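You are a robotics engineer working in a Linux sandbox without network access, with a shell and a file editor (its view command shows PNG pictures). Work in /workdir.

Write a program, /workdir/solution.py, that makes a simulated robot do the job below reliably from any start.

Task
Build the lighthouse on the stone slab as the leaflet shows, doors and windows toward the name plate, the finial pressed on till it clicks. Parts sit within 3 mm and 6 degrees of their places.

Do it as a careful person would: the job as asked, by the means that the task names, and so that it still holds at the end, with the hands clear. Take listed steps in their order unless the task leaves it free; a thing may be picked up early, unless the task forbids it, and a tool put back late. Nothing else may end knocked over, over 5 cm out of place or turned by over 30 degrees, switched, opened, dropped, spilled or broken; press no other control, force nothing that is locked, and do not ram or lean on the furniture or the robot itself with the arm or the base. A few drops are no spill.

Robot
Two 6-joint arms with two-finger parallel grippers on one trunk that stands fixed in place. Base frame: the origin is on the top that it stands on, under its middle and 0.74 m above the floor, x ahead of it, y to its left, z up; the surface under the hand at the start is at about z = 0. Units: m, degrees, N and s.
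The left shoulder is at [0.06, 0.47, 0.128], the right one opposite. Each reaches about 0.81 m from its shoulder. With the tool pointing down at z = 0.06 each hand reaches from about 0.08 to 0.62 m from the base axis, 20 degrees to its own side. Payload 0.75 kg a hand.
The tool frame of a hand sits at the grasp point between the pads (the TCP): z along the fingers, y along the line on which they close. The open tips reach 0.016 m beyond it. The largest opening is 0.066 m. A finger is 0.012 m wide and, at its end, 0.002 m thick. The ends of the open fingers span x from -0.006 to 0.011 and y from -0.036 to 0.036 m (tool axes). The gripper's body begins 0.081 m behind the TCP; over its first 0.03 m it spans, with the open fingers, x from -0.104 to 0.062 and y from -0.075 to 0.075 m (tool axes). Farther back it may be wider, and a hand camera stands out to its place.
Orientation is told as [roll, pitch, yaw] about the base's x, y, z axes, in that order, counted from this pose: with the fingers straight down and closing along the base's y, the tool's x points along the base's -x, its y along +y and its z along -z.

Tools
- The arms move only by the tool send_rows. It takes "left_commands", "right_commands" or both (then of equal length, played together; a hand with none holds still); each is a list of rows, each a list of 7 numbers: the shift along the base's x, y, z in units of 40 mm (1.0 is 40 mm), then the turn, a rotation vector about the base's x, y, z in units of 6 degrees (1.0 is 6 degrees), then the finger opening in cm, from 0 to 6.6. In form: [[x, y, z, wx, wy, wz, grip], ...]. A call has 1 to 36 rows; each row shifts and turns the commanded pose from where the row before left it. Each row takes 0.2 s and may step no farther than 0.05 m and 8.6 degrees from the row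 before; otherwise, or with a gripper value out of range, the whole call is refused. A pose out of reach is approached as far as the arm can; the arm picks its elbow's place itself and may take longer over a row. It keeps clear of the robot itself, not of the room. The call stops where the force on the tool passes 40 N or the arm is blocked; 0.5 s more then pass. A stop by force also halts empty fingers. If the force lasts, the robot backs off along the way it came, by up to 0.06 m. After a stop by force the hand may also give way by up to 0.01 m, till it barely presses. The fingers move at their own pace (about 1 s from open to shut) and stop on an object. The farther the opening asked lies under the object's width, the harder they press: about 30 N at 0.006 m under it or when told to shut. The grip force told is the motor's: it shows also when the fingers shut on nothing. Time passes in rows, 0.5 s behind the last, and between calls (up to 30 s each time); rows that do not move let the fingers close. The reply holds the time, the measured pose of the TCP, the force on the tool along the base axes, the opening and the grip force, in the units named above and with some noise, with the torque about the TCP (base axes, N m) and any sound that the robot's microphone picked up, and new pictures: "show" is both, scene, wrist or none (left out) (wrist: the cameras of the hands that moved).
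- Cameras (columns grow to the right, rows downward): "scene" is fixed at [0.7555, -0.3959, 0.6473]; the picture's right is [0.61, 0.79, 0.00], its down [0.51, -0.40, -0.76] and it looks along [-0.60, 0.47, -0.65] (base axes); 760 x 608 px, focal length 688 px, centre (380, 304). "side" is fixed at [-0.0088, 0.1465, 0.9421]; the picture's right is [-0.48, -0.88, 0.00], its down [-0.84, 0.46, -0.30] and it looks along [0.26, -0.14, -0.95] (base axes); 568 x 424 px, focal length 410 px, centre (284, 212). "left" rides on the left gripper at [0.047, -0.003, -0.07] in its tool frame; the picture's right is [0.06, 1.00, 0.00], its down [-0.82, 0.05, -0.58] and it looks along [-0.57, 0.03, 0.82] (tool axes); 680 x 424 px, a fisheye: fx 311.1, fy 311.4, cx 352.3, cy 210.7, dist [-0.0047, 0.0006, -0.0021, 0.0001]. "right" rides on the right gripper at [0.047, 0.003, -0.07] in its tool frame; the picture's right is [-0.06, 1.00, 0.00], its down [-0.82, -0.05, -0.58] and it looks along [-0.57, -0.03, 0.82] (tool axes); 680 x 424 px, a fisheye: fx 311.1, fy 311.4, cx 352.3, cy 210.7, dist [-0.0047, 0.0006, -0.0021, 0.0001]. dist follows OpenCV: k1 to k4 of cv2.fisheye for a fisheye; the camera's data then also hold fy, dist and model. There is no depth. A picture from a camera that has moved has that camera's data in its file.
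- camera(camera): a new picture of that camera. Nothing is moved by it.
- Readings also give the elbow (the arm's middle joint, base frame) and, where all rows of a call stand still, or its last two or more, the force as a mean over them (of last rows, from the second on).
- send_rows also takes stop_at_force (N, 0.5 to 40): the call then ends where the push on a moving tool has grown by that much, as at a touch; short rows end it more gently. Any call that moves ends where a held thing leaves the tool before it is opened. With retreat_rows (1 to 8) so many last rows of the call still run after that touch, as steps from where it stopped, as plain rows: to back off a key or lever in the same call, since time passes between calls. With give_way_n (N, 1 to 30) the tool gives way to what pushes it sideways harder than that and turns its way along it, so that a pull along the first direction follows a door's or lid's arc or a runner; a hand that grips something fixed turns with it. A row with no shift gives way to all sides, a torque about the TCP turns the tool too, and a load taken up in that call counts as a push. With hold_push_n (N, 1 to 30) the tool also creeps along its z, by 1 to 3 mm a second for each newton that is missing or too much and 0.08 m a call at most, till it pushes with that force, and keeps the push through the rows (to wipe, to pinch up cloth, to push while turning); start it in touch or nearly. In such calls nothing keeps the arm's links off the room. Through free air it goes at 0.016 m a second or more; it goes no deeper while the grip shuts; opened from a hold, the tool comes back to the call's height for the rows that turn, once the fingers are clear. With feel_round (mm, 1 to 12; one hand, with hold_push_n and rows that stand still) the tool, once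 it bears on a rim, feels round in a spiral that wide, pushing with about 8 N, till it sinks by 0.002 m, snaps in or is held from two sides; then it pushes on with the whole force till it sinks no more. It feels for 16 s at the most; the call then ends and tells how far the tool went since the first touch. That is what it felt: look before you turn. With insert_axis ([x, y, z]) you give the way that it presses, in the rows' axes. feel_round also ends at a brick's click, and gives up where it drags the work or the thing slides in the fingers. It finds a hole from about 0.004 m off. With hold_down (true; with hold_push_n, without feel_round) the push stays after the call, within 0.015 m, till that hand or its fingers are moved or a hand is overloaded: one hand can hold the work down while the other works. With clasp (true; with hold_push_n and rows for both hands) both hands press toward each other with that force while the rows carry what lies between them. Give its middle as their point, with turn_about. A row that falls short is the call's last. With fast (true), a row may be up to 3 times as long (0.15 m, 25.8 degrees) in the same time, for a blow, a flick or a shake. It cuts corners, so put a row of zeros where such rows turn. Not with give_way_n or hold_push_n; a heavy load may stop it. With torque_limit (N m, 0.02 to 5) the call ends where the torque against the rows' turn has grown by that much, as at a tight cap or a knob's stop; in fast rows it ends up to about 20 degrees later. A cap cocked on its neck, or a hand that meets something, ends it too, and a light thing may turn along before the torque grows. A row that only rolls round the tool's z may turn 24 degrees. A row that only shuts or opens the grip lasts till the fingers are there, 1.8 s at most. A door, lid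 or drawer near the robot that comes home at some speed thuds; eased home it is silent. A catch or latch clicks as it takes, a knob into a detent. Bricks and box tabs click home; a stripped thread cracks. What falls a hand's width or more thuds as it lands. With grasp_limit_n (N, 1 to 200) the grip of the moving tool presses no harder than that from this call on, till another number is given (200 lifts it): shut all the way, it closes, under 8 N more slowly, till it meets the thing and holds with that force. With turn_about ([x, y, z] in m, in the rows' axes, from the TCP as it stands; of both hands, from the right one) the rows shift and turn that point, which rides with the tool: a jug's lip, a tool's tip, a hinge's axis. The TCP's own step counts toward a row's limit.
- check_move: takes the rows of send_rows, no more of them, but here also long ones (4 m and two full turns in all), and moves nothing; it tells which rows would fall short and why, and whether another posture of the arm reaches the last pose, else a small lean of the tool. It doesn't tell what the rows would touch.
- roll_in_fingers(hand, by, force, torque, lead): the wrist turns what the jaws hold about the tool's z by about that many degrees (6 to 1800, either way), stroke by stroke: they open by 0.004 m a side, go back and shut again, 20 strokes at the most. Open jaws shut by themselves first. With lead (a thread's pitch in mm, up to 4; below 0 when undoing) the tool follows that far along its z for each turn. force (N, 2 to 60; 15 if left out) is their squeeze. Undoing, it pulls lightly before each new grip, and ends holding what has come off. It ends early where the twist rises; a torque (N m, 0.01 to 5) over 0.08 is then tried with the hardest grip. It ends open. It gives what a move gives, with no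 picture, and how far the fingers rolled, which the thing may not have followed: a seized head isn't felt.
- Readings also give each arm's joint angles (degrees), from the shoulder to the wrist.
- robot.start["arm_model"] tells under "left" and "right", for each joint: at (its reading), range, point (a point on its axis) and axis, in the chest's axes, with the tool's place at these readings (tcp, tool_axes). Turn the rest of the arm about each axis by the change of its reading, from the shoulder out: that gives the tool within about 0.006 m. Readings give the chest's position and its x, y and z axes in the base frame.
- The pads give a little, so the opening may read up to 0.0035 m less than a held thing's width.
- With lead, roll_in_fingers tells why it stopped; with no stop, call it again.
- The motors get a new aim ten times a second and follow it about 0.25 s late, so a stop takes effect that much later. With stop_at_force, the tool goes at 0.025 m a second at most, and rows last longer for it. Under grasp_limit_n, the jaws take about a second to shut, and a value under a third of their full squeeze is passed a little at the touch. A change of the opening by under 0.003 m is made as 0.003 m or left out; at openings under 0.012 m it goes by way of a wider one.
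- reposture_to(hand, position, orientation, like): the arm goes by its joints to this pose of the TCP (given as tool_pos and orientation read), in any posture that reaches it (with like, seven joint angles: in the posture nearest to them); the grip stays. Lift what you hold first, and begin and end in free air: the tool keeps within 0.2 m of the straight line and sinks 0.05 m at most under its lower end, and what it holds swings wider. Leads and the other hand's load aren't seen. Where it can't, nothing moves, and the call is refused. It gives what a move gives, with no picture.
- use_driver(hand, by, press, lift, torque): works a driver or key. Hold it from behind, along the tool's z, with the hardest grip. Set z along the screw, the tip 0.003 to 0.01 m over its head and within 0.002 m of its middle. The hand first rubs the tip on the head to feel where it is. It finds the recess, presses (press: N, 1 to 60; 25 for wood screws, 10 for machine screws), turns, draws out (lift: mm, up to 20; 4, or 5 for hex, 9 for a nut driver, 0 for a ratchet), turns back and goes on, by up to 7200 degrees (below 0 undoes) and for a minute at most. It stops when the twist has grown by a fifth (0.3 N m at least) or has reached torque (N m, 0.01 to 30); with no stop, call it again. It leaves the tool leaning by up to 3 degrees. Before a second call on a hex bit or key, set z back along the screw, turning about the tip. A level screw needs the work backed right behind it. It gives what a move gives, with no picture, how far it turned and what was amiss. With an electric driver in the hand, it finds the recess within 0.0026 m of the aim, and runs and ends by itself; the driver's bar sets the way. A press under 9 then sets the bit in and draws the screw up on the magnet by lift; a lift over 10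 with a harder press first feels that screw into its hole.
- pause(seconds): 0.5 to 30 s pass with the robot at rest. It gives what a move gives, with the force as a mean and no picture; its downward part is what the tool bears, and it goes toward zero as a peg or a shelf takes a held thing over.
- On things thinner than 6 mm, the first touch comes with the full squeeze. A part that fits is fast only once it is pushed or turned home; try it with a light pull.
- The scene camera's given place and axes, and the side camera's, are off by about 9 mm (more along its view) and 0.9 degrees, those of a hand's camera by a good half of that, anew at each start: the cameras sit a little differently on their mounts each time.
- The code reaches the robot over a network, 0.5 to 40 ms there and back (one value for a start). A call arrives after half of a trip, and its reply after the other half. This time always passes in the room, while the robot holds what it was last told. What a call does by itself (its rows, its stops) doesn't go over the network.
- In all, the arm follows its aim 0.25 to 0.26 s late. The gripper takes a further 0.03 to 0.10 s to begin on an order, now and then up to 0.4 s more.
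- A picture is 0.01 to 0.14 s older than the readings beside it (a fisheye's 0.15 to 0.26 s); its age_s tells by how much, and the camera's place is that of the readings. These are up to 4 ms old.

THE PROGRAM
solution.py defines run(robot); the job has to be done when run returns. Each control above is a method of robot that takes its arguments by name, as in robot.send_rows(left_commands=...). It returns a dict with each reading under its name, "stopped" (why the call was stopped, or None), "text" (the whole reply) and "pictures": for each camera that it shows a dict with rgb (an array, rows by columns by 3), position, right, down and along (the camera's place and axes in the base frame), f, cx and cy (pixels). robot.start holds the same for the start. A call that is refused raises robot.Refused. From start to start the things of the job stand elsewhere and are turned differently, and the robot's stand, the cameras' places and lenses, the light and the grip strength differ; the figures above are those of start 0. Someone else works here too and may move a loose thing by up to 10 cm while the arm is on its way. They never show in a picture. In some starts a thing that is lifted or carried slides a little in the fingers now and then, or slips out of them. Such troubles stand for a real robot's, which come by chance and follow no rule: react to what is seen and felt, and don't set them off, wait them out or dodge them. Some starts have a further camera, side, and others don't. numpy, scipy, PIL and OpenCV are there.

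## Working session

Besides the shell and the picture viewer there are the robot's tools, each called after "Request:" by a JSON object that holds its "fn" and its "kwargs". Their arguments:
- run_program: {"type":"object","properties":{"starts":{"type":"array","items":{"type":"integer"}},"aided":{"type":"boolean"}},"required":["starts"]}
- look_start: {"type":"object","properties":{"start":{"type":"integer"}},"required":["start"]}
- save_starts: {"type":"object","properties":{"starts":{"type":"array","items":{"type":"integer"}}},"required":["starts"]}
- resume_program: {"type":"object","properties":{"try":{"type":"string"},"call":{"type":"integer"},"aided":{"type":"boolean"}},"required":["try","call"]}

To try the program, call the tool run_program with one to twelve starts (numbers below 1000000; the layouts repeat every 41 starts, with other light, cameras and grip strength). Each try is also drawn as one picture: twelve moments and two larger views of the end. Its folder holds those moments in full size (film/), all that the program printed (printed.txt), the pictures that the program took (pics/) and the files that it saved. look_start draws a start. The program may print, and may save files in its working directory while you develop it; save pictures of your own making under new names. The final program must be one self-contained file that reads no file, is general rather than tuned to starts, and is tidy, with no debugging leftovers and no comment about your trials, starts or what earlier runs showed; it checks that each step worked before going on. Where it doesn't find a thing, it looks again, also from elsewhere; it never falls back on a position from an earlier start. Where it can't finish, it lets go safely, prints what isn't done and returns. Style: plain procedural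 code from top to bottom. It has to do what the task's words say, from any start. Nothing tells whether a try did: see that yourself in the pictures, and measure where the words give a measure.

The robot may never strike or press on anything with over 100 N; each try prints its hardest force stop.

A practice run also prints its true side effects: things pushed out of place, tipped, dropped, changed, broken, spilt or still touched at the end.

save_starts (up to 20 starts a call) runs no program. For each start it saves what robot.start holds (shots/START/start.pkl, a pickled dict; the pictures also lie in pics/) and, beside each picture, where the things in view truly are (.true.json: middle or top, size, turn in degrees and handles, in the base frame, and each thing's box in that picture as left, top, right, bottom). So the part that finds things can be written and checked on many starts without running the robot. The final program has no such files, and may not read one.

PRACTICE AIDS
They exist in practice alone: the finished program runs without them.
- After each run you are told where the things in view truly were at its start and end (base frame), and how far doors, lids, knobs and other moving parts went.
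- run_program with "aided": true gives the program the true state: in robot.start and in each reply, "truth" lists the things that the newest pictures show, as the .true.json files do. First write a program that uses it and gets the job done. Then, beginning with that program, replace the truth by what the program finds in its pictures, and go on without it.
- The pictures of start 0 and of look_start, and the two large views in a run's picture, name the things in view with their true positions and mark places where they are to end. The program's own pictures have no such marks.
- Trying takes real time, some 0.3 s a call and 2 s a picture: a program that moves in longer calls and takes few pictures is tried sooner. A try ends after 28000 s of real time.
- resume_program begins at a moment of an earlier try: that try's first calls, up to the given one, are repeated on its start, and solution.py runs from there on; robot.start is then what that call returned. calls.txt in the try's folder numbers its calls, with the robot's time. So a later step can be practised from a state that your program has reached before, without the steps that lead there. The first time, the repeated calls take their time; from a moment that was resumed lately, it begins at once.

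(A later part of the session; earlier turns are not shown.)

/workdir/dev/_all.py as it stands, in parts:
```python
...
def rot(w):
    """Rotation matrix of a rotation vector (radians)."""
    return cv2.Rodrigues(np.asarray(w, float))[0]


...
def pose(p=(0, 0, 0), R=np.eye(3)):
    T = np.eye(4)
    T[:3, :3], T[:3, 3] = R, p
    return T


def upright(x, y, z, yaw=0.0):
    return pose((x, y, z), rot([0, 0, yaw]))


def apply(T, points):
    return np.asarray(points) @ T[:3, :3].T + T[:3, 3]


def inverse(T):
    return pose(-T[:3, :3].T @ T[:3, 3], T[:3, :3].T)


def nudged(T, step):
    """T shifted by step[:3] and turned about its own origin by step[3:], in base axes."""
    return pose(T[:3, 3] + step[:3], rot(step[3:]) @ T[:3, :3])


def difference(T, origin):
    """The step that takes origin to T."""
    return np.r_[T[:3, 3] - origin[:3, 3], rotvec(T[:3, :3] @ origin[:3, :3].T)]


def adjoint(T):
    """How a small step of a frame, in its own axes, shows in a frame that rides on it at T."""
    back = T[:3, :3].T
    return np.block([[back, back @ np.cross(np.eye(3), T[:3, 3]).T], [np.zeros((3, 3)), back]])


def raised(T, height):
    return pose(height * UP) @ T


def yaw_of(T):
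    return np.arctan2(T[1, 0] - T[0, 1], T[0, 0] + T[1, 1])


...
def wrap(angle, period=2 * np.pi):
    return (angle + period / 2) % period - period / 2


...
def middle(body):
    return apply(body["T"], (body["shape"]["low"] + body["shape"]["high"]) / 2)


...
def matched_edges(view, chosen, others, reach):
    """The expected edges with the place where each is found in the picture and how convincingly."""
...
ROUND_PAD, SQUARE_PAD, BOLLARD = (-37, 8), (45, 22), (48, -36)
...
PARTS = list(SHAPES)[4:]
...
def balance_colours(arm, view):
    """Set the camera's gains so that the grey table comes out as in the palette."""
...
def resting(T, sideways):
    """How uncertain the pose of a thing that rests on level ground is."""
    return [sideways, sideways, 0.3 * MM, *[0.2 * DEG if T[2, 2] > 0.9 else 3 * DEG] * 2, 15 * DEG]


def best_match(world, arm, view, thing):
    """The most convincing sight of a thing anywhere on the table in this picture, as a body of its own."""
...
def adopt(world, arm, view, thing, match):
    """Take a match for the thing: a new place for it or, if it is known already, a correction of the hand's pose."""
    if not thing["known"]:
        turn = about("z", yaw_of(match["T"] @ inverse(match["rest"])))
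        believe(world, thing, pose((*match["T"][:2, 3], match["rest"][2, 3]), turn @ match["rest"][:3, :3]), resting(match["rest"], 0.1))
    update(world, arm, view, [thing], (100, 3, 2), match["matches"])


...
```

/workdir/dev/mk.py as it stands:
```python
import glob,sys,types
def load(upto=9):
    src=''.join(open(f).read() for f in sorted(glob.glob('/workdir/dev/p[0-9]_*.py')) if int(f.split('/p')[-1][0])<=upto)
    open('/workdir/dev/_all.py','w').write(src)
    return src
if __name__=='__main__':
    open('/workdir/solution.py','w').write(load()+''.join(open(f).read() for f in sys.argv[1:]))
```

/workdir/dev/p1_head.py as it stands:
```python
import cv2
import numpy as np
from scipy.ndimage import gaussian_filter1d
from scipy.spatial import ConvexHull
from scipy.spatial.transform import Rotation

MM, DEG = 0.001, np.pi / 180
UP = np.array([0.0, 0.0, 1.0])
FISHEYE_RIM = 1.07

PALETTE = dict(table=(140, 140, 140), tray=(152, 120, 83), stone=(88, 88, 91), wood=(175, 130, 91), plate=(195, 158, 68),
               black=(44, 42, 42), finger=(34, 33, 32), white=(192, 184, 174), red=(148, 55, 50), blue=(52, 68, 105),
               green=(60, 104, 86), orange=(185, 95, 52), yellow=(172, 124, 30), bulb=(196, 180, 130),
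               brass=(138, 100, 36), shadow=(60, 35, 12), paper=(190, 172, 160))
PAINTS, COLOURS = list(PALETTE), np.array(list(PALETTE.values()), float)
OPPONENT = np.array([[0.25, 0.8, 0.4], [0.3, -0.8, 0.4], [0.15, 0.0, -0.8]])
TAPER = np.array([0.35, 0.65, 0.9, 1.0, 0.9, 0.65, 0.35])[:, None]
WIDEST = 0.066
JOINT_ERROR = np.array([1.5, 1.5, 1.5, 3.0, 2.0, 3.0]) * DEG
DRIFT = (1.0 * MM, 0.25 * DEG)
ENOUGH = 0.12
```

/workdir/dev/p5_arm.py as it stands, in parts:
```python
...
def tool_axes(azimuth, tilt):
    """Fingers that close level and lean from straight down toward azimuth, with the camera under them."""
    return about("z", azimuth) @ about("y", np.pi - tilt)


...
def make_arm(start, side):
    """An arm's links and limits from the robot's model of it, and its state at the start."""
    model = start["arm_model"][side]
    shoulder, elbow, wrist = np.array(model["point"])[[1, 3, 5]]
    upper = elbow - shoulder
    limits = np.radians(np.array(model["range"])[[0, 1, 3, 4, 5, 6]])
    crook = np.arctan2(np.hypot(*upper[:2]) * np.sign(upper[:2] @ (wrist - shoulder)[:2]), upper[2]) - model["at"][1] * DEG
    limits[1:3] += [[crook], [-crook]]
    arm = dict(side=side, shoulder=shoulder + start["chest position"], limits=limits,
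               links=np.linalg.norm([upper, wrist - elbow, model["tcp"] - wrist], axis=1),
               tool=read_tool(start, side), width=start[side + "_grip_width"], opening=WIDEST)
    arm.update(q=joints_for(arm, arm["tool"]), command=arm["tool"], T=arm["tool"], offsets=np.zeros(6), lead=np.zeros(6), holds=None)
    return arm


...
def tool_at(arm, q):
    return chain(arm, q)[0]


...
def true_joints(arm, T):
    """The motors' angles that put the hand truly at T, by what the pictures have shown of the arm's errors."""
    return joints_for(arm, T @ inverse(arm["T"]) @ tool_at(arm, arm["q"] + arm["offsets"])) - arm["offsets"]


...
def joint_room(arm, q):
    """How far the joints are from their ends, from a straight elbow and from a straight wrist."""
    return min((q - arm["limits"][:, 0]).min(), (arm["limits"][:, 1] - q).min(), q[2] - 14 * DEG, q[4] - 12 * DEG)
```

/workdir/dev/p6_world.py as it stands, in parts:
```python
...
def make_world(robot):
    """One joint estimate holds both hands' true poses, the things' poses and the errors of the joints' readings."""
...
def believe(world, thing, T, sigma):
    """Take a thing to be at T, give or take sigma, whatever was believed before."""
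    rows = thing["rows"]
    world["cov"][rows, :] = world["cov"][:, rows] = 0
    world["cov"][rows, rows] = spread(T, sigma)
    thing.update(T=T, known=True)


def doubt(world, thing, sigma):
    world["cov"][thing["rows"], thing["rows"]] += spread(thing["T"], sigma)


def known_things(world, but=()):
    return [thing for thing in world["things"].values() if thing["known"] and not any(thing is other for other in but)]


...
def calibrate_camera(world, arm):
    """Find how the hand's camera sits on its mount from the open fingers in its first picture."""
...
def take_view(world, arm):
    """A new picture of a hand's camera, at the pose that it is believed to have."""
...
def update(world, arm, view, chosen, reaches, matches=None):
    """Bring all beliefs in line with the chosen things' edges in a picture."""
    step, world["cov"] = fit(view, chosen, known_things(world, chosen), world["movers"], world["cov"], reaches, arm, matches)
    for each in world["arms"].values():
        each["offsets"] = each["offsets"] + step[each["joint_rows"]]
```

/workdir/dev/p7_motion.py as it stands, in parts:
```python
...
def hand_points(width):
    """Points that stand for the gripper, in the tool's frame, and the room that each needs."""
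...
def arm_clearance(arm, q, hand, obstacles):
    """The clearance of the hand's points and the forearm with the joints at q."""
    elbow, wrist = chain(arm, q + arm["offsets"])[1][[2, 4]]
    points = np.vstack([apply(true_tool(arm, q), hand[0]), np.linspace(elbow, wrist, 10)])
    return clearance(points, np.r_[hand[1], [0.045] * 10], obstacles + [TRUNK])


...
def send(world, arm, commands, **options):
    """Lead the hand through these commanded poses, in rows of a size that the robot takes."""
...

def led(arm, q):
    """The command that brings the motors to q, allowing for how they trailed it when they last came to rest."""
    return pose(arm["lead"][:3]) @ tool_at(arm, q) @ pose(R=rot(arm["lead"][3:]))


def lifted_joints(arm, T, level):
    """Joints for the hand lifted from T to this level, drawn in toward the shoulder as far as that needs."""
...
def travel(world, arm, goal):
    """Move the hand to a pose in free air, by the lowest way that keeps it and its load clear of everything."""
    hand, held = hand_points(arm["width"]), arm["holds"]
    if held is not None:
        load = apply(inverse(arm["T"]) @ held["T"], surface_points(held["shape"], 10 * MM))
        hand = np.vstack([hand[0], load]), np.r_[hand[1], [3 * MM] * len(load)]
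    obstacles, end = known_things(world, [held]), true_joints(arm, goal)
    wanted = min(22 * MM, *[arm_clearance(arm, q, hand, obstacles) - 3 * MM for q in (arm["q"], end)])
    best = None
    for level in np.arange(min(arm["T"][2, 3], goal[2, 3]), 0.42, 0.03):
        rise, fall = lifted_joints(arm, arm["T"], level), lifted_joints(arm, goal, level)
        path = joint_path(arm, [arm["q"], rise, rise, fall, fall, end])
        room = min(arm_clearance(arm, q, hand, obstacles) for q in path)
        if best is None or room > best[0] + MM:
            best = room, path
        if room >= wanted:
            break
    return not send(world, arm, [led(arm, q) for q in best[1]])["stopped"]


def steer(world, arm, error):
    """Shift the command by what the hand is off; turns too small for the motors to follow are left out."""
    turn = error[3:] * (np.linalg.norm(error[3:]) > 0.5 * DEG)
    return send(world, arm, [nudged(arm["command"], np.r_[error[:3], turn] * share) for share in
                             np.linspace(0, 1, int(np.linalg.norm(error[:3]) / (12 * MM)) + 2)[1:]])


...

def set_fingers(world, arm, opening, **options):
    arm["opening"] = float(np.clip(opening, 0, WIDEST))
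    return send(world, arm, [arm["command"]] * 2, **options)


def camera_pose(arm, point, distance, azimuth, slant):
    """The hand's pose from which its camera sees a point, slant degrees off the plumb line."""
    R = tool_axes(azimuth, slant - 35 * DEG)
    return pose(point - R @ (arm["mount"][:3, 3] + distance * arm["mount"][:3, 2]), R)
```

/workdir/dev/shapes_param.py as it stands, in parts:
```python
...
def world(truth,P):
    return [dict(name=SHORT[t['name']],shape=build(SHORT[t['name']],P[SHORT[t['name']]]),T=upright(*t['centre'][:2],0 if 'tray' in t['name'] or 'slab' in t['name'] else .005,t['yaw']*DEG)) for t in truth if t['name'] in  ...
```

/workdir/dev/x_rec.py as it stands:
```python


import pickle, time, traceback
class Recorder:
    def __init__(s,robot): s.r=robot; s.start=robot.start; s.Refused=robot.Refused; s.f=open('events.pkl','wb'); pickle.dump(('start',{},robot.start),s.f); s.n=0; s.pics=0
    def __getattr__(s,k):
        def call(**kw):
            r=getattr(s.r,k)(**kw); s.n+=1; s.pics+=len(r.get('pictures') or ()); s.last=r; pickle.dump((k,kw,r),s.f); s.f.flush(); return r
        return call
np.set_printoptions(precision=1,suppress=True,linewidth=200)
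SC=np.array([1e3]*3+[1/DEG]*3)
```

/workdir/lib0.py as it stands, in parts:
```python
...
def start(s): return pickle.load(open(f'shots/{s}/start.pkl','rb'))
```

View /workdir/v/a.jpg

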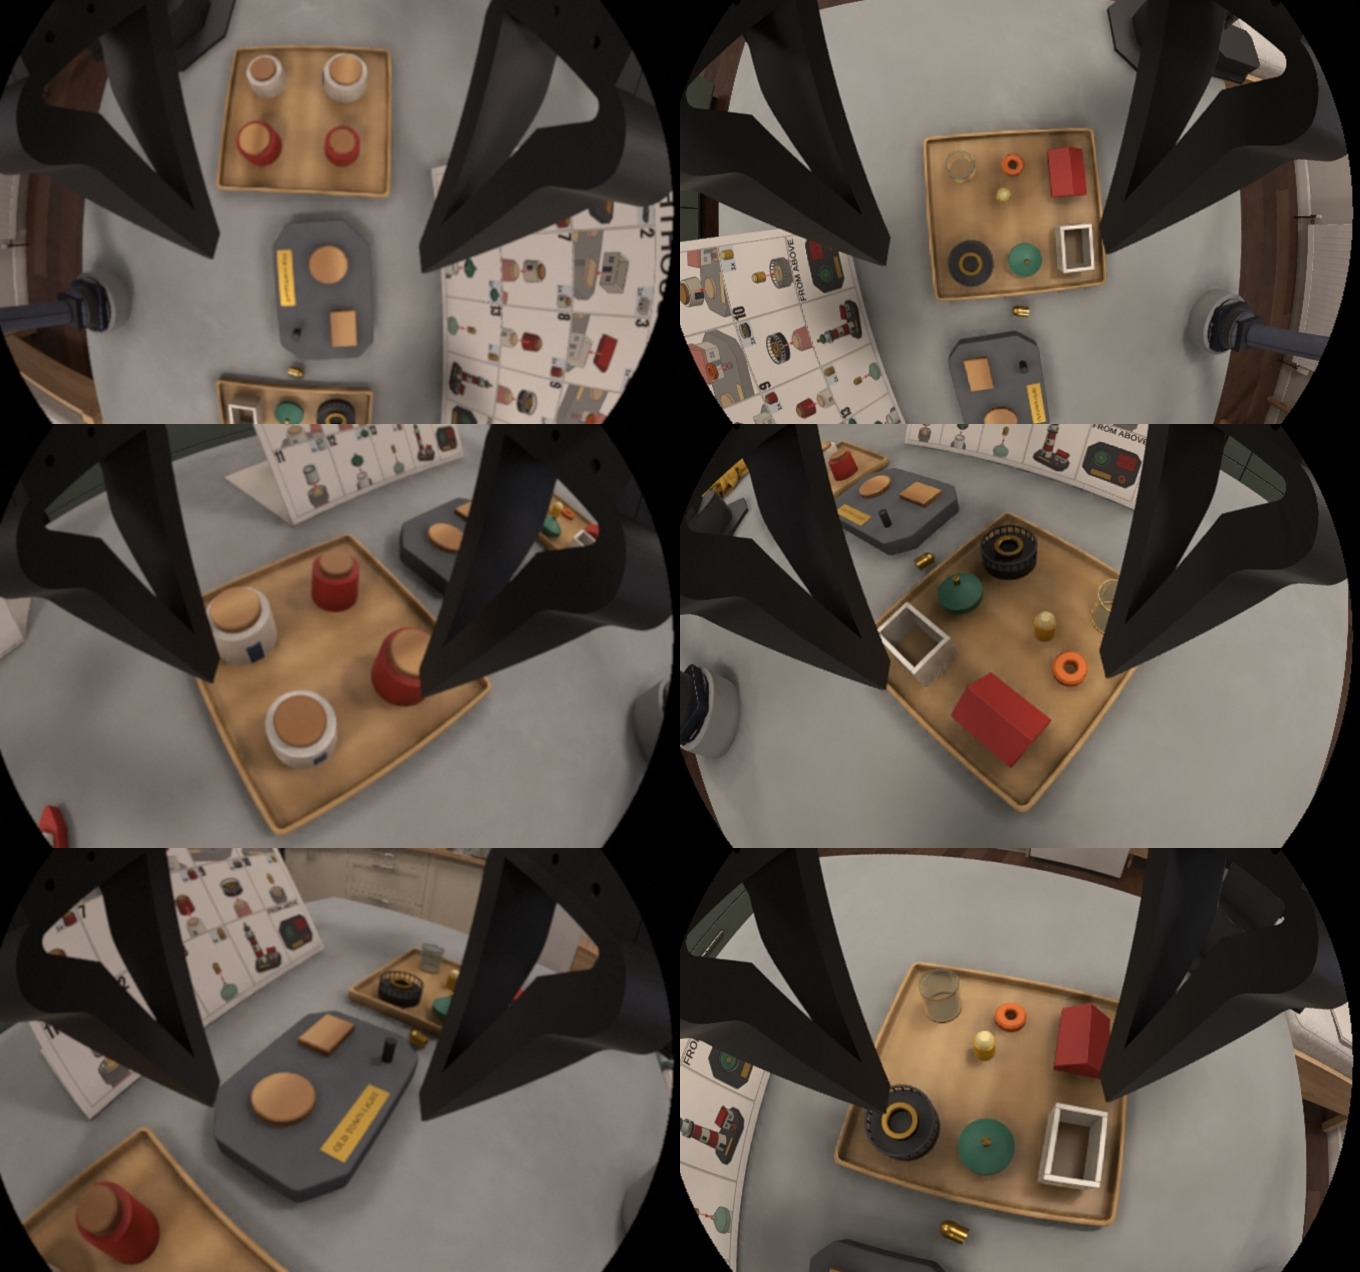

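```bash
cd /workdir; export OMP_NUM_THREADS=1; python3 -c "
from lib0 import *
s=start(0); print(s['arm_model']['left']['range']); print(s['arm_model']['right']['range'])
"
python3 - <<'E'
import re
p='/workdir/dev/p6_world.py'; s=open(p).read()
s=s.replace('''def doubt(world''','''def attach(world, thing, base, T, sigma):
    """Take a thing to be at T in the frame of a hand or of another thing, give or take sigma."""
    carry = np.eye(len(world["cov"]))
    carry[thing["rows"]] = adjoint(T) @ carry[base["rows"]]
    world["cov"] = carry @ world["cov"] @ carry.T
    thing.update(T=base["T"] @ T, known=True)
    doubt(world, thing, sigma)


def doubt(world''')
open(p,'w').write(s)
p='/workdir/dev/p7_motion.py'; s=open(p).read()
a=s.index('def steer'); b=s.index('def set_fingers')
s=s[:a]+'''def steer(world, arm, body, error):
    """Correct the command by what the hand or its load is off; turns too small for the motors to follow are left out."""
    turn = error[3:] * (np.linalg.norm(error[3:]) > 0.7 * DEG)
    step = np.r_[error[:3] + np.cross(turn, (arm["T"] - body["T"])[:3, 3]), turn]
    shares = np.linspace(0, 1, int(np.linalg.norm(step[:3]) / (12 * MM)) + 2)[1:]
    return send(world, arm, [nudged(arm["command"], step * share) for share in shares])


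def settle(world, arm, body, goal, sideways, height, tries=10):
    """Bring the hand, or what it holds, to a pose close by, correcting the command by the readings."""
    for _ in range(tries):
        error = difference(goal, body["T"])
        if np.hypot(*error[:2]) < sideways and abs(error[2]) < height and np.linalg.norm(error[3:]) < 1.2 * DEG:
            return True
        error[2] *= abs(error[2]) > height / 2
        if steer(world, arm, body, error)["stopped"]:
            break
    return False


'''+s[b:]
s=s.replace('''def led(arm, q):
    """The command that brings the motors to q, allowing for how they trailed it when they last came to rest."""
    return pose(arm["lead"][:3]) @ tool_at(arm, q) @ pose(R=rot(arm["lead"][3:]))


''','').replace('[led(arm, q) for q in best[1]]','[raised(tool_at(arm, q), SAG) for q in best[1]]')
open(p,'w').write(s)
p='/workdir/dev/p5_arm.py'; s=open(p).read()
s=s.replace(' lead=np.zeros(6),','')
open(p,'w').write(s)
p='/workdir/dev/p1_head.py'; s=open(p).read()
s=s.replace('WIDEST = 0.066\n','WIDEST = 0.066\nSAG = 5 * MM\nPAD = np.array([2.5, 0, 8]) * MM\n')
open(p,'w').write(s)
E
cat > dev/p9_task.py <<'E'


# ---------------------------------------------------------------- planning a part's way

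def step_of(base, spot, level, depth, grip, turns=0, clear=None, squeeze=15):
    return dict(base=base, seat=pose(np.array([*spot, level]) * MM), depth=depth * MM, grip=grip * MM, turns=turns,
                clear=(clear or depth) * MM, squeeze=squeeze)


# What each part stands on, where and how high, how deep it fits, how high it is gripped, and in how many turns it looks right.
STEPS = {
    "cottage": step_of("slab", SQUARE_PAD, 24, 7.4, 21, turns=1),
    "roof": step_of("cottage", (0, 0), 24.2, 7.8, 18, turns=2),
    "life ring": step_of("slab", BOLLARD, 24, 22, 10),
    "door drum": step_of("slab", ROUND_PAD, 24, 7.4, 25, turns=1),
    "wide red drum": step_of("door drum", (0, 0), 36.2, 7.8, 25),
    "window drum": step_of("wide red drum", (0, 0), 36.2, 7.8, 25, turns=1),
    "narrow red drum": step_of("window drum", (0, 0), 36.2, 7.8, 25),
    "gallery": step_of("narrow red drum", (0, 0), 36.2, 7.8, 11),
    "lamp": step_of("gallery", (0, 0), 12.7, 8.1, 20),
    "lantern": step_of("gallery", (0, 0), 12.7, 8.1, 25, clear=27),
    "dome": step_of("lantern", (0, 0), 28.4, 7.1, 14),
    "finial": step_of("dome", (0, 0), 26.6, 6.5, 11, squeeze=200),
}


def seat_of(world, part, yaw):
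    """The pose that a part is to have, turned as near to this yaw as it may be."""
    step = STEPS[part["name"]]
    base = world["things"][step["base"]]
    if step["turns"]:
        front = yaw_of((base if step["turns"] == 2 else world["things"]["slab"])["T"])
        yaw = yaw + wrap(front - yaw, 2 * np.pi / step["turns"])
    return upright(*apply(base["T"], step["seat"][:3, 3]), yaw)


def grip_of(part, turn, tilt):
    """The tool's pose in the frame of a part that it grips."""
    R = tool_axes(turn, tilt)
    return pose(STEPS[part["name"]]["grip"] * UP - R @ PAD, R)


def is_round(part):
    return "profile" in part["shape"]["solids"][0]


def width_of(part, grip):
    high = part["shape"]["high"]
    return 2 * (high[0] if is_round(part) else high[np.abs(grip[:2, 1]).argmax()])


def backed_off(T):
    return raised(T @ pose(-30 * MM * UP), 20 * MM)


def ease(arm, stations, hand, obstacles):
    """How comfortably the hand can be at these poses; below zero, it can't."""
    joints = [true_joints(arm, T) for T in stations]
    room = min(joint_room(arm, q) for q in joints)
    clear = min(arm_clearance(arm, q, hand, obstacles) for q in joints) if room > 0 else -1
    return -9 if clear < 0 else np.sqrt(min(room / (25 * DEG), 1)) + np.sqrt(min(clear / (10 * MM), 1))


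def plan_for(world, part):
    """The best hand, grip and turn at the seat for a part, or None."""
    step, obstacles, best = STEPS[part["name"]], known_things(world, [part]), dict(merit=0)
    for arm in world["arms"].values():
        for tilt in np.radians([0, 10, 20, 30, 40, 50]):
            picks, places = [], []
            for turn in np.arange(0, 360, 15 if is_round(part) else 90) * DEG:
                grip = grip_of(part, turn, tilt)
                hand = hand_points(min(WIDEST, width_of(part, grip) + 14 * MM))
                T = part["T"] @ grip
                picks.append((ease(arm, [T, backed_off(T)], hand, obstacles), turn, grip))
                T = seat_of(world, part, 0) @ grip
                places.append((ease(arm, [T, backed_off(T), raised(T, step["clear"] + 15 * MM)], hand, obstacles), turn, T))
            for pick, turn, grip in picks:
                for place, other, T in places:
                    merit = pick + place + 1 - abs(tilt - 32 * DEG) / (50 * DEG) - 0.02 * abs(wrap(turn - other))
                    if merit > best["merit"] and abs(wrap(step["turns"] * (turn - other))) < DEG:
                        best = dict(merit=merit, arm=arm, grip=grip, yaw=yaw_of(T @ inverse(grip)))
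    return best if best["merit"] else None


# ---------------------------------------------------------------- taking and placing

def look(world, arm):
    """Take a picture and fit what it shows. Returns the things that aren't where they were believed to be."""
    return track(world, arm, take_view(world, arm))


def park(world, arm):
    travel(world, arm, pose((0.34, 0.9 * arm["shoulder"][1], 0.32), tool_axes(0, 0)))


def grasp(world, arm, part, grip):
    """Take a part with this grip and lift it a little."""
    width = width_of(part, grip)
    arm["opening"] = WIDEST
    travel(world, arm, backed_off(part["T"] @ grip))
    doubt(world, part, resting(part["T"], 2 * MM)[:5] + [0])
    look(world, arm)
    arm["opening"] = min(WIDEST, width + 14 * MM)
    settle(world, arm, arm, backed_off(part["T"] @ grip), 2 * MM, 5 * MM)
    look(world, arm)
    settle(world, arm, arm, raised(part["T"] @ grip, 6 * MM), 1 * MM, 4 * MM)
    settle(world, arm, arm, part["T"] @ grip, 0.7 * MM, 1.5 * MM)
    set_fingers(world, arm, 0, grasp_limit_n=STEPS[part["name"]]["squeeze"])
    held = inverse(arm["T"]) @ part["T"]
    held[1, 3] -= apply(held, STEPS[part["name"]]["grip"] * UP)[1]
    attach(world, part, arm, held, [1 * MM] * 3 + [2 * DEG] * 2 + [DEG])
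    arm["holds"] = part
    send(world, arm, [raised(arm["command"], h * MM) for h in (8, 20, 40)])
    look(world, arm)


def lower(world, arm, part, goal):
    """Let a part down in small steps, keeping it over its seat, till it is there or something bears it."""
    slack = 0
    while part["T"][2, 3] > goal[2, 3] - 1 * MM and slack < 8 * MM:
        error, before = difference(goal, part["T"]), part["T"][2, 3]
        if steer(world, arm, part, np.r_[0.7 * error[:2], -2 * MM, 0, 0, 0])["stopped"]:
            break
        slack = max(0, slack + 2 * MM - (before - part["T"][2, 3]))
    return slack


def fit_in(world, arm, part, yaw):
    """Carry the held part over its seat and let it down onto it."""
    step = STEPS[part["name"]]
    travel(world, arm, raised(seat_of(world, part, yaw), step["clear"] + 18 * MM) @ inverse(part["T"]) @ arm["T"])
    doubt(world, part, [1.5 * MM] * 3 + [2 * DEG] * 2 + [0])
    look(world, arm)
    for height, sideways in ((step["clear"] + 8 * MM, 1 * MM), (step["depth"] + 4 * MM, 0.6 * MM)):
        settle(world, arm, part, raised(seat_of(world, part, yaw_of(part["T"])), height), sideways, 2 * MM)
        doubt(world, part, [0.3 * MM] * 3 + [0.5 * DEG] * 2 + [0])
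        look(world, arm)
    goal = seat_of(world, part, yaw_of(part["T"]))
    settle(world, arm, part, raised(goal, step["depth"] + 2.5 * MM), 0.4 * MM, 1.5 * MM)
    slack = lower(world, arm, part, goal)
    doubt(world, part, [0.5 * MM] * 3 + [2 * DEG] * 2 + [0])
    look(world, arm)
    send(world, arm, [raised(arm["command"], slack)])


def let_go(world, arm, part):
    arm["holds"] = None
    set_fingers(world, arm, arm["width"] + 12 * MM)
    away = difference(backed_off(arm["T"]), arm["T"])
    send(world, arm, [nudged(arm["command"], away * share) for share in (0.2, 0.5, 1)])
    set_fingers(world, arm, WIDEST)
    doubt(world, part, [0.7 * MM] * 3 + [2 * DEG] * 2 + [0])
    look(world, arm)
E
cat > dev/x_dbg.py <<'E'

_LOG=open('log.txt','w'); _W={}; _TRUTH={}
def log(*a): print(*a,file=_LOG); _LOG.flush()
_NAMES={'stone slab':'slab','black gallery':'gallery','yellow lamp':'lamp','clear lantern':'lantern','green dome':'dome','white cottage':'cottage','red roof':'roof','orange life ring':'life ring','brass finial':'finial','lighthouse leaflet':'leaflet'}
def _tname(t): return ('left tray' if t['centre'][1]>0 else 'right tray') if 'tray' in t['name'] else _NAMES.get(t['name'],t['name'])
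def _rel(world,part):
    b=world['things'][STEPS[part['name']]['base']]
    return difference(part['T'],seat_of(world,part,yaw_of(part['T'])))*SC if b['known'] else None
_track=track; _n=[0]
def track(world,arm,view):
    before=arm['T']; pb=_W.get('part') and _W['part']['T']; t0=time.process_time()
    pickle.dump((dict({k:v for k,v in world.items() if k!='robot'}),arm['side'],view['rgb'].clip(0,255).round().astype(np.uint8),view['free']>0,{k:view[k] for k in('T','dist','focal','centre')}),open(f'w{_n[0]:03d}.pkl','wb'))
    miss=_track(world,arm,view)
    r=world['robot']; tr={_tname(t):t for t in r.last.get('truth',[])}; _TRUTH.update(tr)
    im=view['rgb'][...,::-1].clip(0,255).astype(np.uint8).copy()
    ch=[t for t in known_things(world) if t['name']!='leaflet']
    if ch:
        e=matched_edges(view,ch,[],2)
        for u,f,m in zip(e['pixel'],e['found'],e['merit']):
            cv2.circle(im,tuple(u.round().astype(int).tolist()),1,(0,255,0) if m>.2 and np.linalg.norm(u-f)<1 else (255,0,255),-1)
    im=np.ascontiguousarray(im[::-1,::-1]); p=_W.get('part')
    cv2.putText(im,f"{_n[0]} {p and p['name']} {_W.get('stage')}",(90,416),0,.6,(0,255,255),1); cv2.imwrite(f'v{_n[0]:03d}.jpg',im)
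    s=f"  V{_n[0]} t{r.last['t']:.0f} c{r.n} hand{difference(arm['T'],before)*SC}"
    if p and p['known']:
        b=world['things'][STEPS[p['name']]['base']]
        s+=f" part{difference(p['T'],pb)*SC} {p.get('support',0):.2f}/{p.get('edges')} base {b.get('support',0):.2f}/{b.get('edges')}"
        if b['known'] and np.abs(_rel(world,p)[:2]).max()<30: s+=f" REL{_rel(world,p)}"
        if p['name'] in tr: s+=f" err{(middle(p)-tr[p['name']]['centre'])*1e3} tilt{tr[p['name']]['tilt']}"
    log(s,[(m['name'],round(float(m['support']),2)) for m in miss] or '',f'{time.process_time()-t0:.1f}s'); _n[0]+=1
    return miss
_steer=steer
def steer(world,arm,body,error):
    b=body['T']; r=_steer(world,arm,body,error)
    log('      s',error*SC,'->',difference(body['T'],b)*SC,'F',arm['force'],r['stopped'] or '',r.get('sound') or r.get('sounds') or '')
    return r
def _staged(f):
    def g(world,*a,**k):
        old=_W.get('stage'); _W['stage']=f.__name__
        for x in a:
            if isinstance(x,dict) and x.get('name') in PARTS: _W['part']=x
        t0=time.process_time(); r=f(world,*a,**k); arm=a[0] if a and isinstance(a[0],dict) and 'side' in a[0] else None
        log(' ',f.__name__,_W.get('part',{}).get('name'),'=>',r if isinstance(r,(bool,np.bool_,float,str)) or r is None else type(r).__name__,f"w{arm['width']*1e3:.1f} q{(arm['q']/DEG).round()}" if arm else '',f'{time.process_time()-t0:.1f}s')
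        _W['stage']=old; return r
    return g
for _f in 'plan_for grasp fit_in let_go lower travel set_fingers press_home'.split():
    if _f in globals(): globals()[_f]=_staged(globals()[_f])
E
cat > dev/x_aid.py <<'E'

def boot(world):
    arms=world['arms']; T=world['things']; robot=world['robot']; tr={_tname(t):t for t in robot.start['truth']}
    for s,a in arms.items():
        calibrate_camera(world,a); send(world,a,[raised(a['command'],.31-a['T'][2,3])])
    V={}
    for s,a in arms.items():
        k=1 if s=='left' else -1
        travel(world,a,camera_pose(a,np.array([.34,.17*k,0]),.4,k*90*DEG,0))
    for s,a in arms.items():
        V[s]=take_view(world,a); balance_colours(a,V[s]); tr.update({_tname(t):t for t in robot.last['truth']})
    for n,t in tr.items():
        if n in T:
            P=upright(*t['centre'][:2],t['foot_top_z'][0],t['yaw']*DEG)
            if t['tilt']>45: continue
            believe(world,T[n],P,[1*MM,1*MM,.3*MM,.2*DEG,.2*DEG,1*DEG])
    for s,a in arms.items():
        V[s]['T']=a['T']@a['mount']
        adopt(world,a,V[s],T['slab'],best_match(world,a,V[s],T['slab'])); track(world,a,V[s])
    for a in arms.values(): park(world,a)
def run(robot):
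    robot=Recorder(robot); world=make_world(robot); boot(world); last=None
    for n in PARTS:
        part=world['things'][n]
        if not part['known']: break
        plan=plan_for(world,part)
        if not plan: print('no plan',n); break
        arm=plan['arm']; log('PLAN',n,arm['side'],plan['merit'],np.degrees(np.arccos(-plan['grip'][2,2])))
        if last is not None and last is not arm: park(world,last)
        last=arm
        grasp(world,arm,part,plan['grip']); fit_in(world,arm,part,plan['yaw']); let_go(world,arm,part)
        rel=_rel(world,part); print(n,rel)
        if abs(rel[2])>3: break
        st=STEPS[n]; b=world['things'][st['base']]; S=seat_of(world,part,yaw_of(part['T'])); S=upright(*part['T'][:2,3],S[2,3],yaw_of(part['T']))
        attach(world,part,b,inverse(b['T'])@S,[.3*MM,.3*MM,.1*MM,.1*DEG,.1*DEG,1*DEG])
    park(world,last)
E
python3 dev/mk.py dev/x_rec.py dev/x_dbg.py dev/x_aid.py; python3 -c "import solution"; rm -f log.txt
```

```text
[[-175.0, 175.0], [-104.0, 70.0], [0.0, 0.0], [2.0, 178.0], [-175.0, 175.0], [-105.0, 126.0], [-175.0, 175.0]]
[[-175.0, 175.0], [-104.0, 70.0], [0.0, 0.0], [2.0, 178.0], [-175.0, 175.0], [-105.0, 126.0], [-175.0, 175.0]]
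```

Request:
{"fn": "run_program", "kwargs": {"starts": [1,5], "aided": true}}

```text
start 1: the program crashed; ended at 18 s after 8 calls; force stops 0; side effects: none; picture: runs/013_start1/film.png
truly, at the start (base frame, m): stone slab middle [0.313, 0.057, 0.023], turned -83.0 degrees; door drum middle [0.372, 0.335, 0.027], turned -88.0 degrees; wide red drum middle [0.27, 0.237, 0.027], turned -88.0 degrees; window drum middle [0.267, 0.332, 0.027], turned -88.0 degrees; narrow red drum middle [0.375, 0.24, 0.027], turned -88.0 degrees; black gallery middle [0.38, -0.124, 0.017], turned -93.0 degrees; yellow lamp middle [0.385, -0.187, 0.019], turned -93.0 degrees; clear lantern middle [0.377, -0.242, 0.023], turned -93.0 degrees; green dome middle [0.313, -0.118, 0.022], turned -93.0 degrees; white cottage middle [0.25, -0.125, 0.021], turned -93.0 degrees; red roof middle [0.245, -0.219, 0.021], turned -93.0 degrees; orange life ring middle [0.312, -0.238, 0.01], turned -93.0 degrees; brass finial middle [0.32, -0.178, 0.016], turned -93.0 degrees; lantern tray middle [0.315, -0.178, 0.008], turned -93.0 degrees; tower tray middle [0.323, 0.284, 0.008], turned -88.0 degrees; lighthouse leaflet middle [0.588, 0.121, 0.133], turned -81.0 degrees
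truly, at the end (base frame, m): stone slab middle [0.313, 0.057, 0.023], turned -83.0 degrees; door drum middle [0.372, 0.335, 0.027], turned -88.0 degrees; wide red drum middle [0.27, 0.237, 0.027], turned -88.0 degrees; window drum middle [0.267, 0.332, 0.027], turned -88.0 degrees; narrow red drum middle [0.375, 0.24, 0.027], turned -88.0 degrees; black gallery middle [0.38, -0.124, 0.017], turned -93.0 degrees; yellow lamp middle [0.385, -0.187, 0.019], turned -93.0 degrees; clear lantern middle [0.377, -0.242, 0.023], turned -93.0 degrees; green dome middle [0.313, -0.118, 0.022], turned -93.0 degrees; white cottage middle [0.25, -0.125, 0.021], turned -93.0 degrees; red roof middle [0.245, -0.219, 0.021], turned -93.0 degrees; orange life ring middle [0.312, -0.238, 0.01], turned -93.0 degrees; brass finial middle [0.32, -0.178, 0.016], turned -93.0 degrees; lantern tray middle [0.315, -0.178, 0.008], turned -93.0 degrees; lighthouse leaflet middle [0.588, 0.121, 0.133], turned -81.0 degrees; tower tray middle [0.323, 0.284, 0.008], turned -88.0 degrees
Traceback (most recent call last):
  File "solution.py", line 1146, in run
    robot=Recorder(robot); world=make_world(robot); boot(world); last=None
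                                                    ~~~~^^^^^^^
  File "solution.py", line 1143, in boot
    adopt(world,a,V[s],T['slab'],best_match(world,a,V[s],T['slab'])); track(world,a,V[s])
                                                                      ~~~~~^^^^^^^^^^^^^^
  File "solution.py", line 1101, in track
    s=f"  V{_n[0]} t{r.last['t']:.0f} c{r.n} hand{difference(arm['T'],before)*SC}"
                     ~~~~~~^^^^^
KeyError: 't'

start 5: the program crashed; ended at 21 s after 9 calls; force stops 0; side effects: none; picture: runs/013_start5/film.png
truly, at the start (base frame, m): stone slab middle [0.289, 0.059, 0.023], turned 176.0 degrees; door drum middle [0.357, 0.341, 0.027], turned -97.0 degrees; wide red drum middle [0.241, 0.26, 0.027], turned -97.0 degrees; window drum middle [0.253, 0.354, 0.027], turned -97.0 degrees; narrow red drum middle [0.345, 0.247, 0.027], turned -97.0 degrees; black gallery middle [0.381, -0.126, 0.017], turned -88.0 degrees; yellow lamp middle [0.391, -0.189, 0.019], turned -88.0 degrees; clear lantern middle [0.388, -0.244, 0.023], turned -88.0 degrees; green dome middle [0.314, -0.126, 0.022], turned -88.0 degrees; white cottage middle [0.251, -0.138, 0.021], turned -88.0 degrees; red roof middle [0.254, -0.233, 0.021], turned -88.0 degrees; orange life ring middle [0.323, -0.246, 0.01], turned -88.0 degrees; brass finial middle [0.326, -0.186, 0.016], turned -88.0 degrees; lantern tray middle [0.321, -0.186, 0.008], turned -88.0 degrees; lighthouse leaflet middle [0.593, 0.074, 0.133], turned -88.0 degrees; tower tray middle [0.301, 0.297, 0.008], turned -97.0 degrees
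truly, at the end (base frame, m): stone slab middle [0.289, 0.059, 0.023], turned 176.0 degrees; door drum middle [0.357, 0.341, 0.027], turned -97.0 degrees; wide red drum middle [0.241, 0.26, 0.027], turned -97.0 degrees; window drum middle [0.253, 0.354, 0.027], turned -97.0 degrees; narrow red drum middle [0.345, 0.247, 0.027], turned -97.0 degrees; black gallery middle [0.381, -0.126, 0.017], turned -88.0 degrees; yellow lamp middle [0.391, -0.189, 0.019], turned -88.0 degrees; clear lantern middle [0.388, -0.244, 0.023], turned -88.0 degrees; green dome middle [0.314, -0.126, 0.022], turned -88.0 degrees; white cottage middle [0.251, -0.138, 0.021], turned -88.0 degrees; red roof middle [0.254, -0.233, 0.021], turned -88.0 degrees; orange life ring middle [0.323, -0.246, 0.01], turned -88.0 degrees; brass finial middle [0.326, -0.186, 0.016], turned -88.0 degrees; lantern tray middle [0.321, -0.186, 0.008], turned -88.0 degrees; lighthouse leaflet middle [0.593, 0.074, 0.133], turned -88.0 degrees; tower tray middle [0.301, 0.297, 0.008], turned -97.0 degrees
Traceback (most recent call last):
  File "solution.py", line 1146, in run
    robot=Recorder(robot); world=make_world(robot); boot(world); last=None
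                                                    ~~~~^^^^^^^
  File "solution.py", line 1143, in boot
    adopt(world,a,V[s],T['slab'],best_match(world,a,V[s],T['slab'])); track(world,a,V[s])
                                                                      ~~~~~^^^^^^^^^^^^^^
  File "solution.py", line 1101, in track
    s=f"  V{_n[0]} t{r.last['t']:.0f} c{r.n} hand{difference(arm['T'],before)*SC}"
                     ~~~~~~^^^^^
KeyError: 't'
```

```bash
cd /workdir; export OMP_NUM_THREADS=1; sed -i "s/ t{r.last\['t'\]:.0f}/ t{r.t:.0f}/" dev/x_dbg.py; sed -i "s/s.last=r;/s.last=r; s.t=r.get('t',getattr(s,'t',0));/; s/s.n=0;/s.n=0; s.t=0;/" dev/x_rec.py; python3 dev/mk.py dev/x_rec.py dev/x_dbg.py dev/x_aid.py
```

```text
(no output)
```

Request:
{"fn": "run_program", "kwargs": {"starts": [1], "aided": true}}

```text
start 1: the program ran to its end; ended at 208 s after 162 calls; force stops 0; side effects: none; picture: runs/014_start1/film.png
truly, at the start (base frame, m): stone slab middle [0.313, 0.057, 0.023], turned -83.0 degrees; door drum middle [0.372, 0.335, 0.027], turned -88.0 degrees; wide red drum middle [0.27, 0.237, 0.027], turned -88.0 degrees; window drum middle [0.267, 0.332, 0.027], turned -88.0 degrees; narrow red drum middle [0.375, 0.24, 0.027], turned -88.0 degrees; black gallery middle [0.38, -0.124, 0.017], turned -93.0 degrees; yellow lamp middle [0.385, -0.187, 0.019], turned -93.0 degrees; clear lantern middle [0.377, -0.242, 0.023], turned -93.0 degrees; green dome middle [0.313, -0.118, 0.022], turned -93.0 degrees; white cottage middle [0.25, -0.125, 0.021], turned -93.0 degrees; red roof middle [0.245, -0.219, 0.021], turned -93.0 degrees; orange life ring middle [0.312, -0.238, 0.01], turned -93.0 degrees; brass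 finial middle [0.32, -0.178, 0.016], turned -93.0 degrees; lantern tray middle [0.315, -0.178, 0.008], turned -93.0 degrees; tower tray middle [0.323, 0.284, 0.008], turned -88.0 degrees; lighthouse leaflet middle [0.588, 0.121, 0.133], turned -81.0 degrees
truly, at the end (base frame, m): stone slab middle [0.313, 0.057, 0.023], turned -84.0 degrees; door drum middle [0.372, 0.335, 0.027], turned -88.0 degrees; wide red drum middle [0.27, 0.237, 0.027], turned -88.0 degrees; window drum middle [0.267, 0.332, 0.027], turned -88.0 degrees; narrow red drum middle [0.375, 0.24, 0.027], turned -88.0 degrees; black gallery middle [0.381, -0.121, 0.017], turned -93.0 degrees; yellow lamp middle [0.386, -0.185, 0.019], turned -93.0 degrees; clear lantern middle [0.378, -0.239, 0.023], turned -93.0 degrees; green dome middle [0.315, -0.116, 0.022], turned -93.0 degrees; white cottage middle [0.34, 0.014, 0.04], turned -84.0 degrees; red roof middle [0.339, 0.014, 0.065], turned -84.0 degrees; orange life ring middle [0.284, 0.005, 0.046], turned -30.0 degrees; brass finial middle [0.322, -0.176, 0.016], turned -93.0 degrees; tower tray middle [0.323, 0.284, 0.008], turned -88.0 degrees; toy boat middle [0.25, 0.6, 0.018], turned -20.0 degrees; lantern tray middle [0.317, -0.176, 0.008], turned -93.0 degrees
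cottage [-1.7 -1.4  1.5 -0.4  0.3  0.6]
roof [ 0.2  0.9  0.9  1.3 -0.1 -0. ]
life ring [-1.6 -2.2 20.1 -3.1  6.1  0. ]
```

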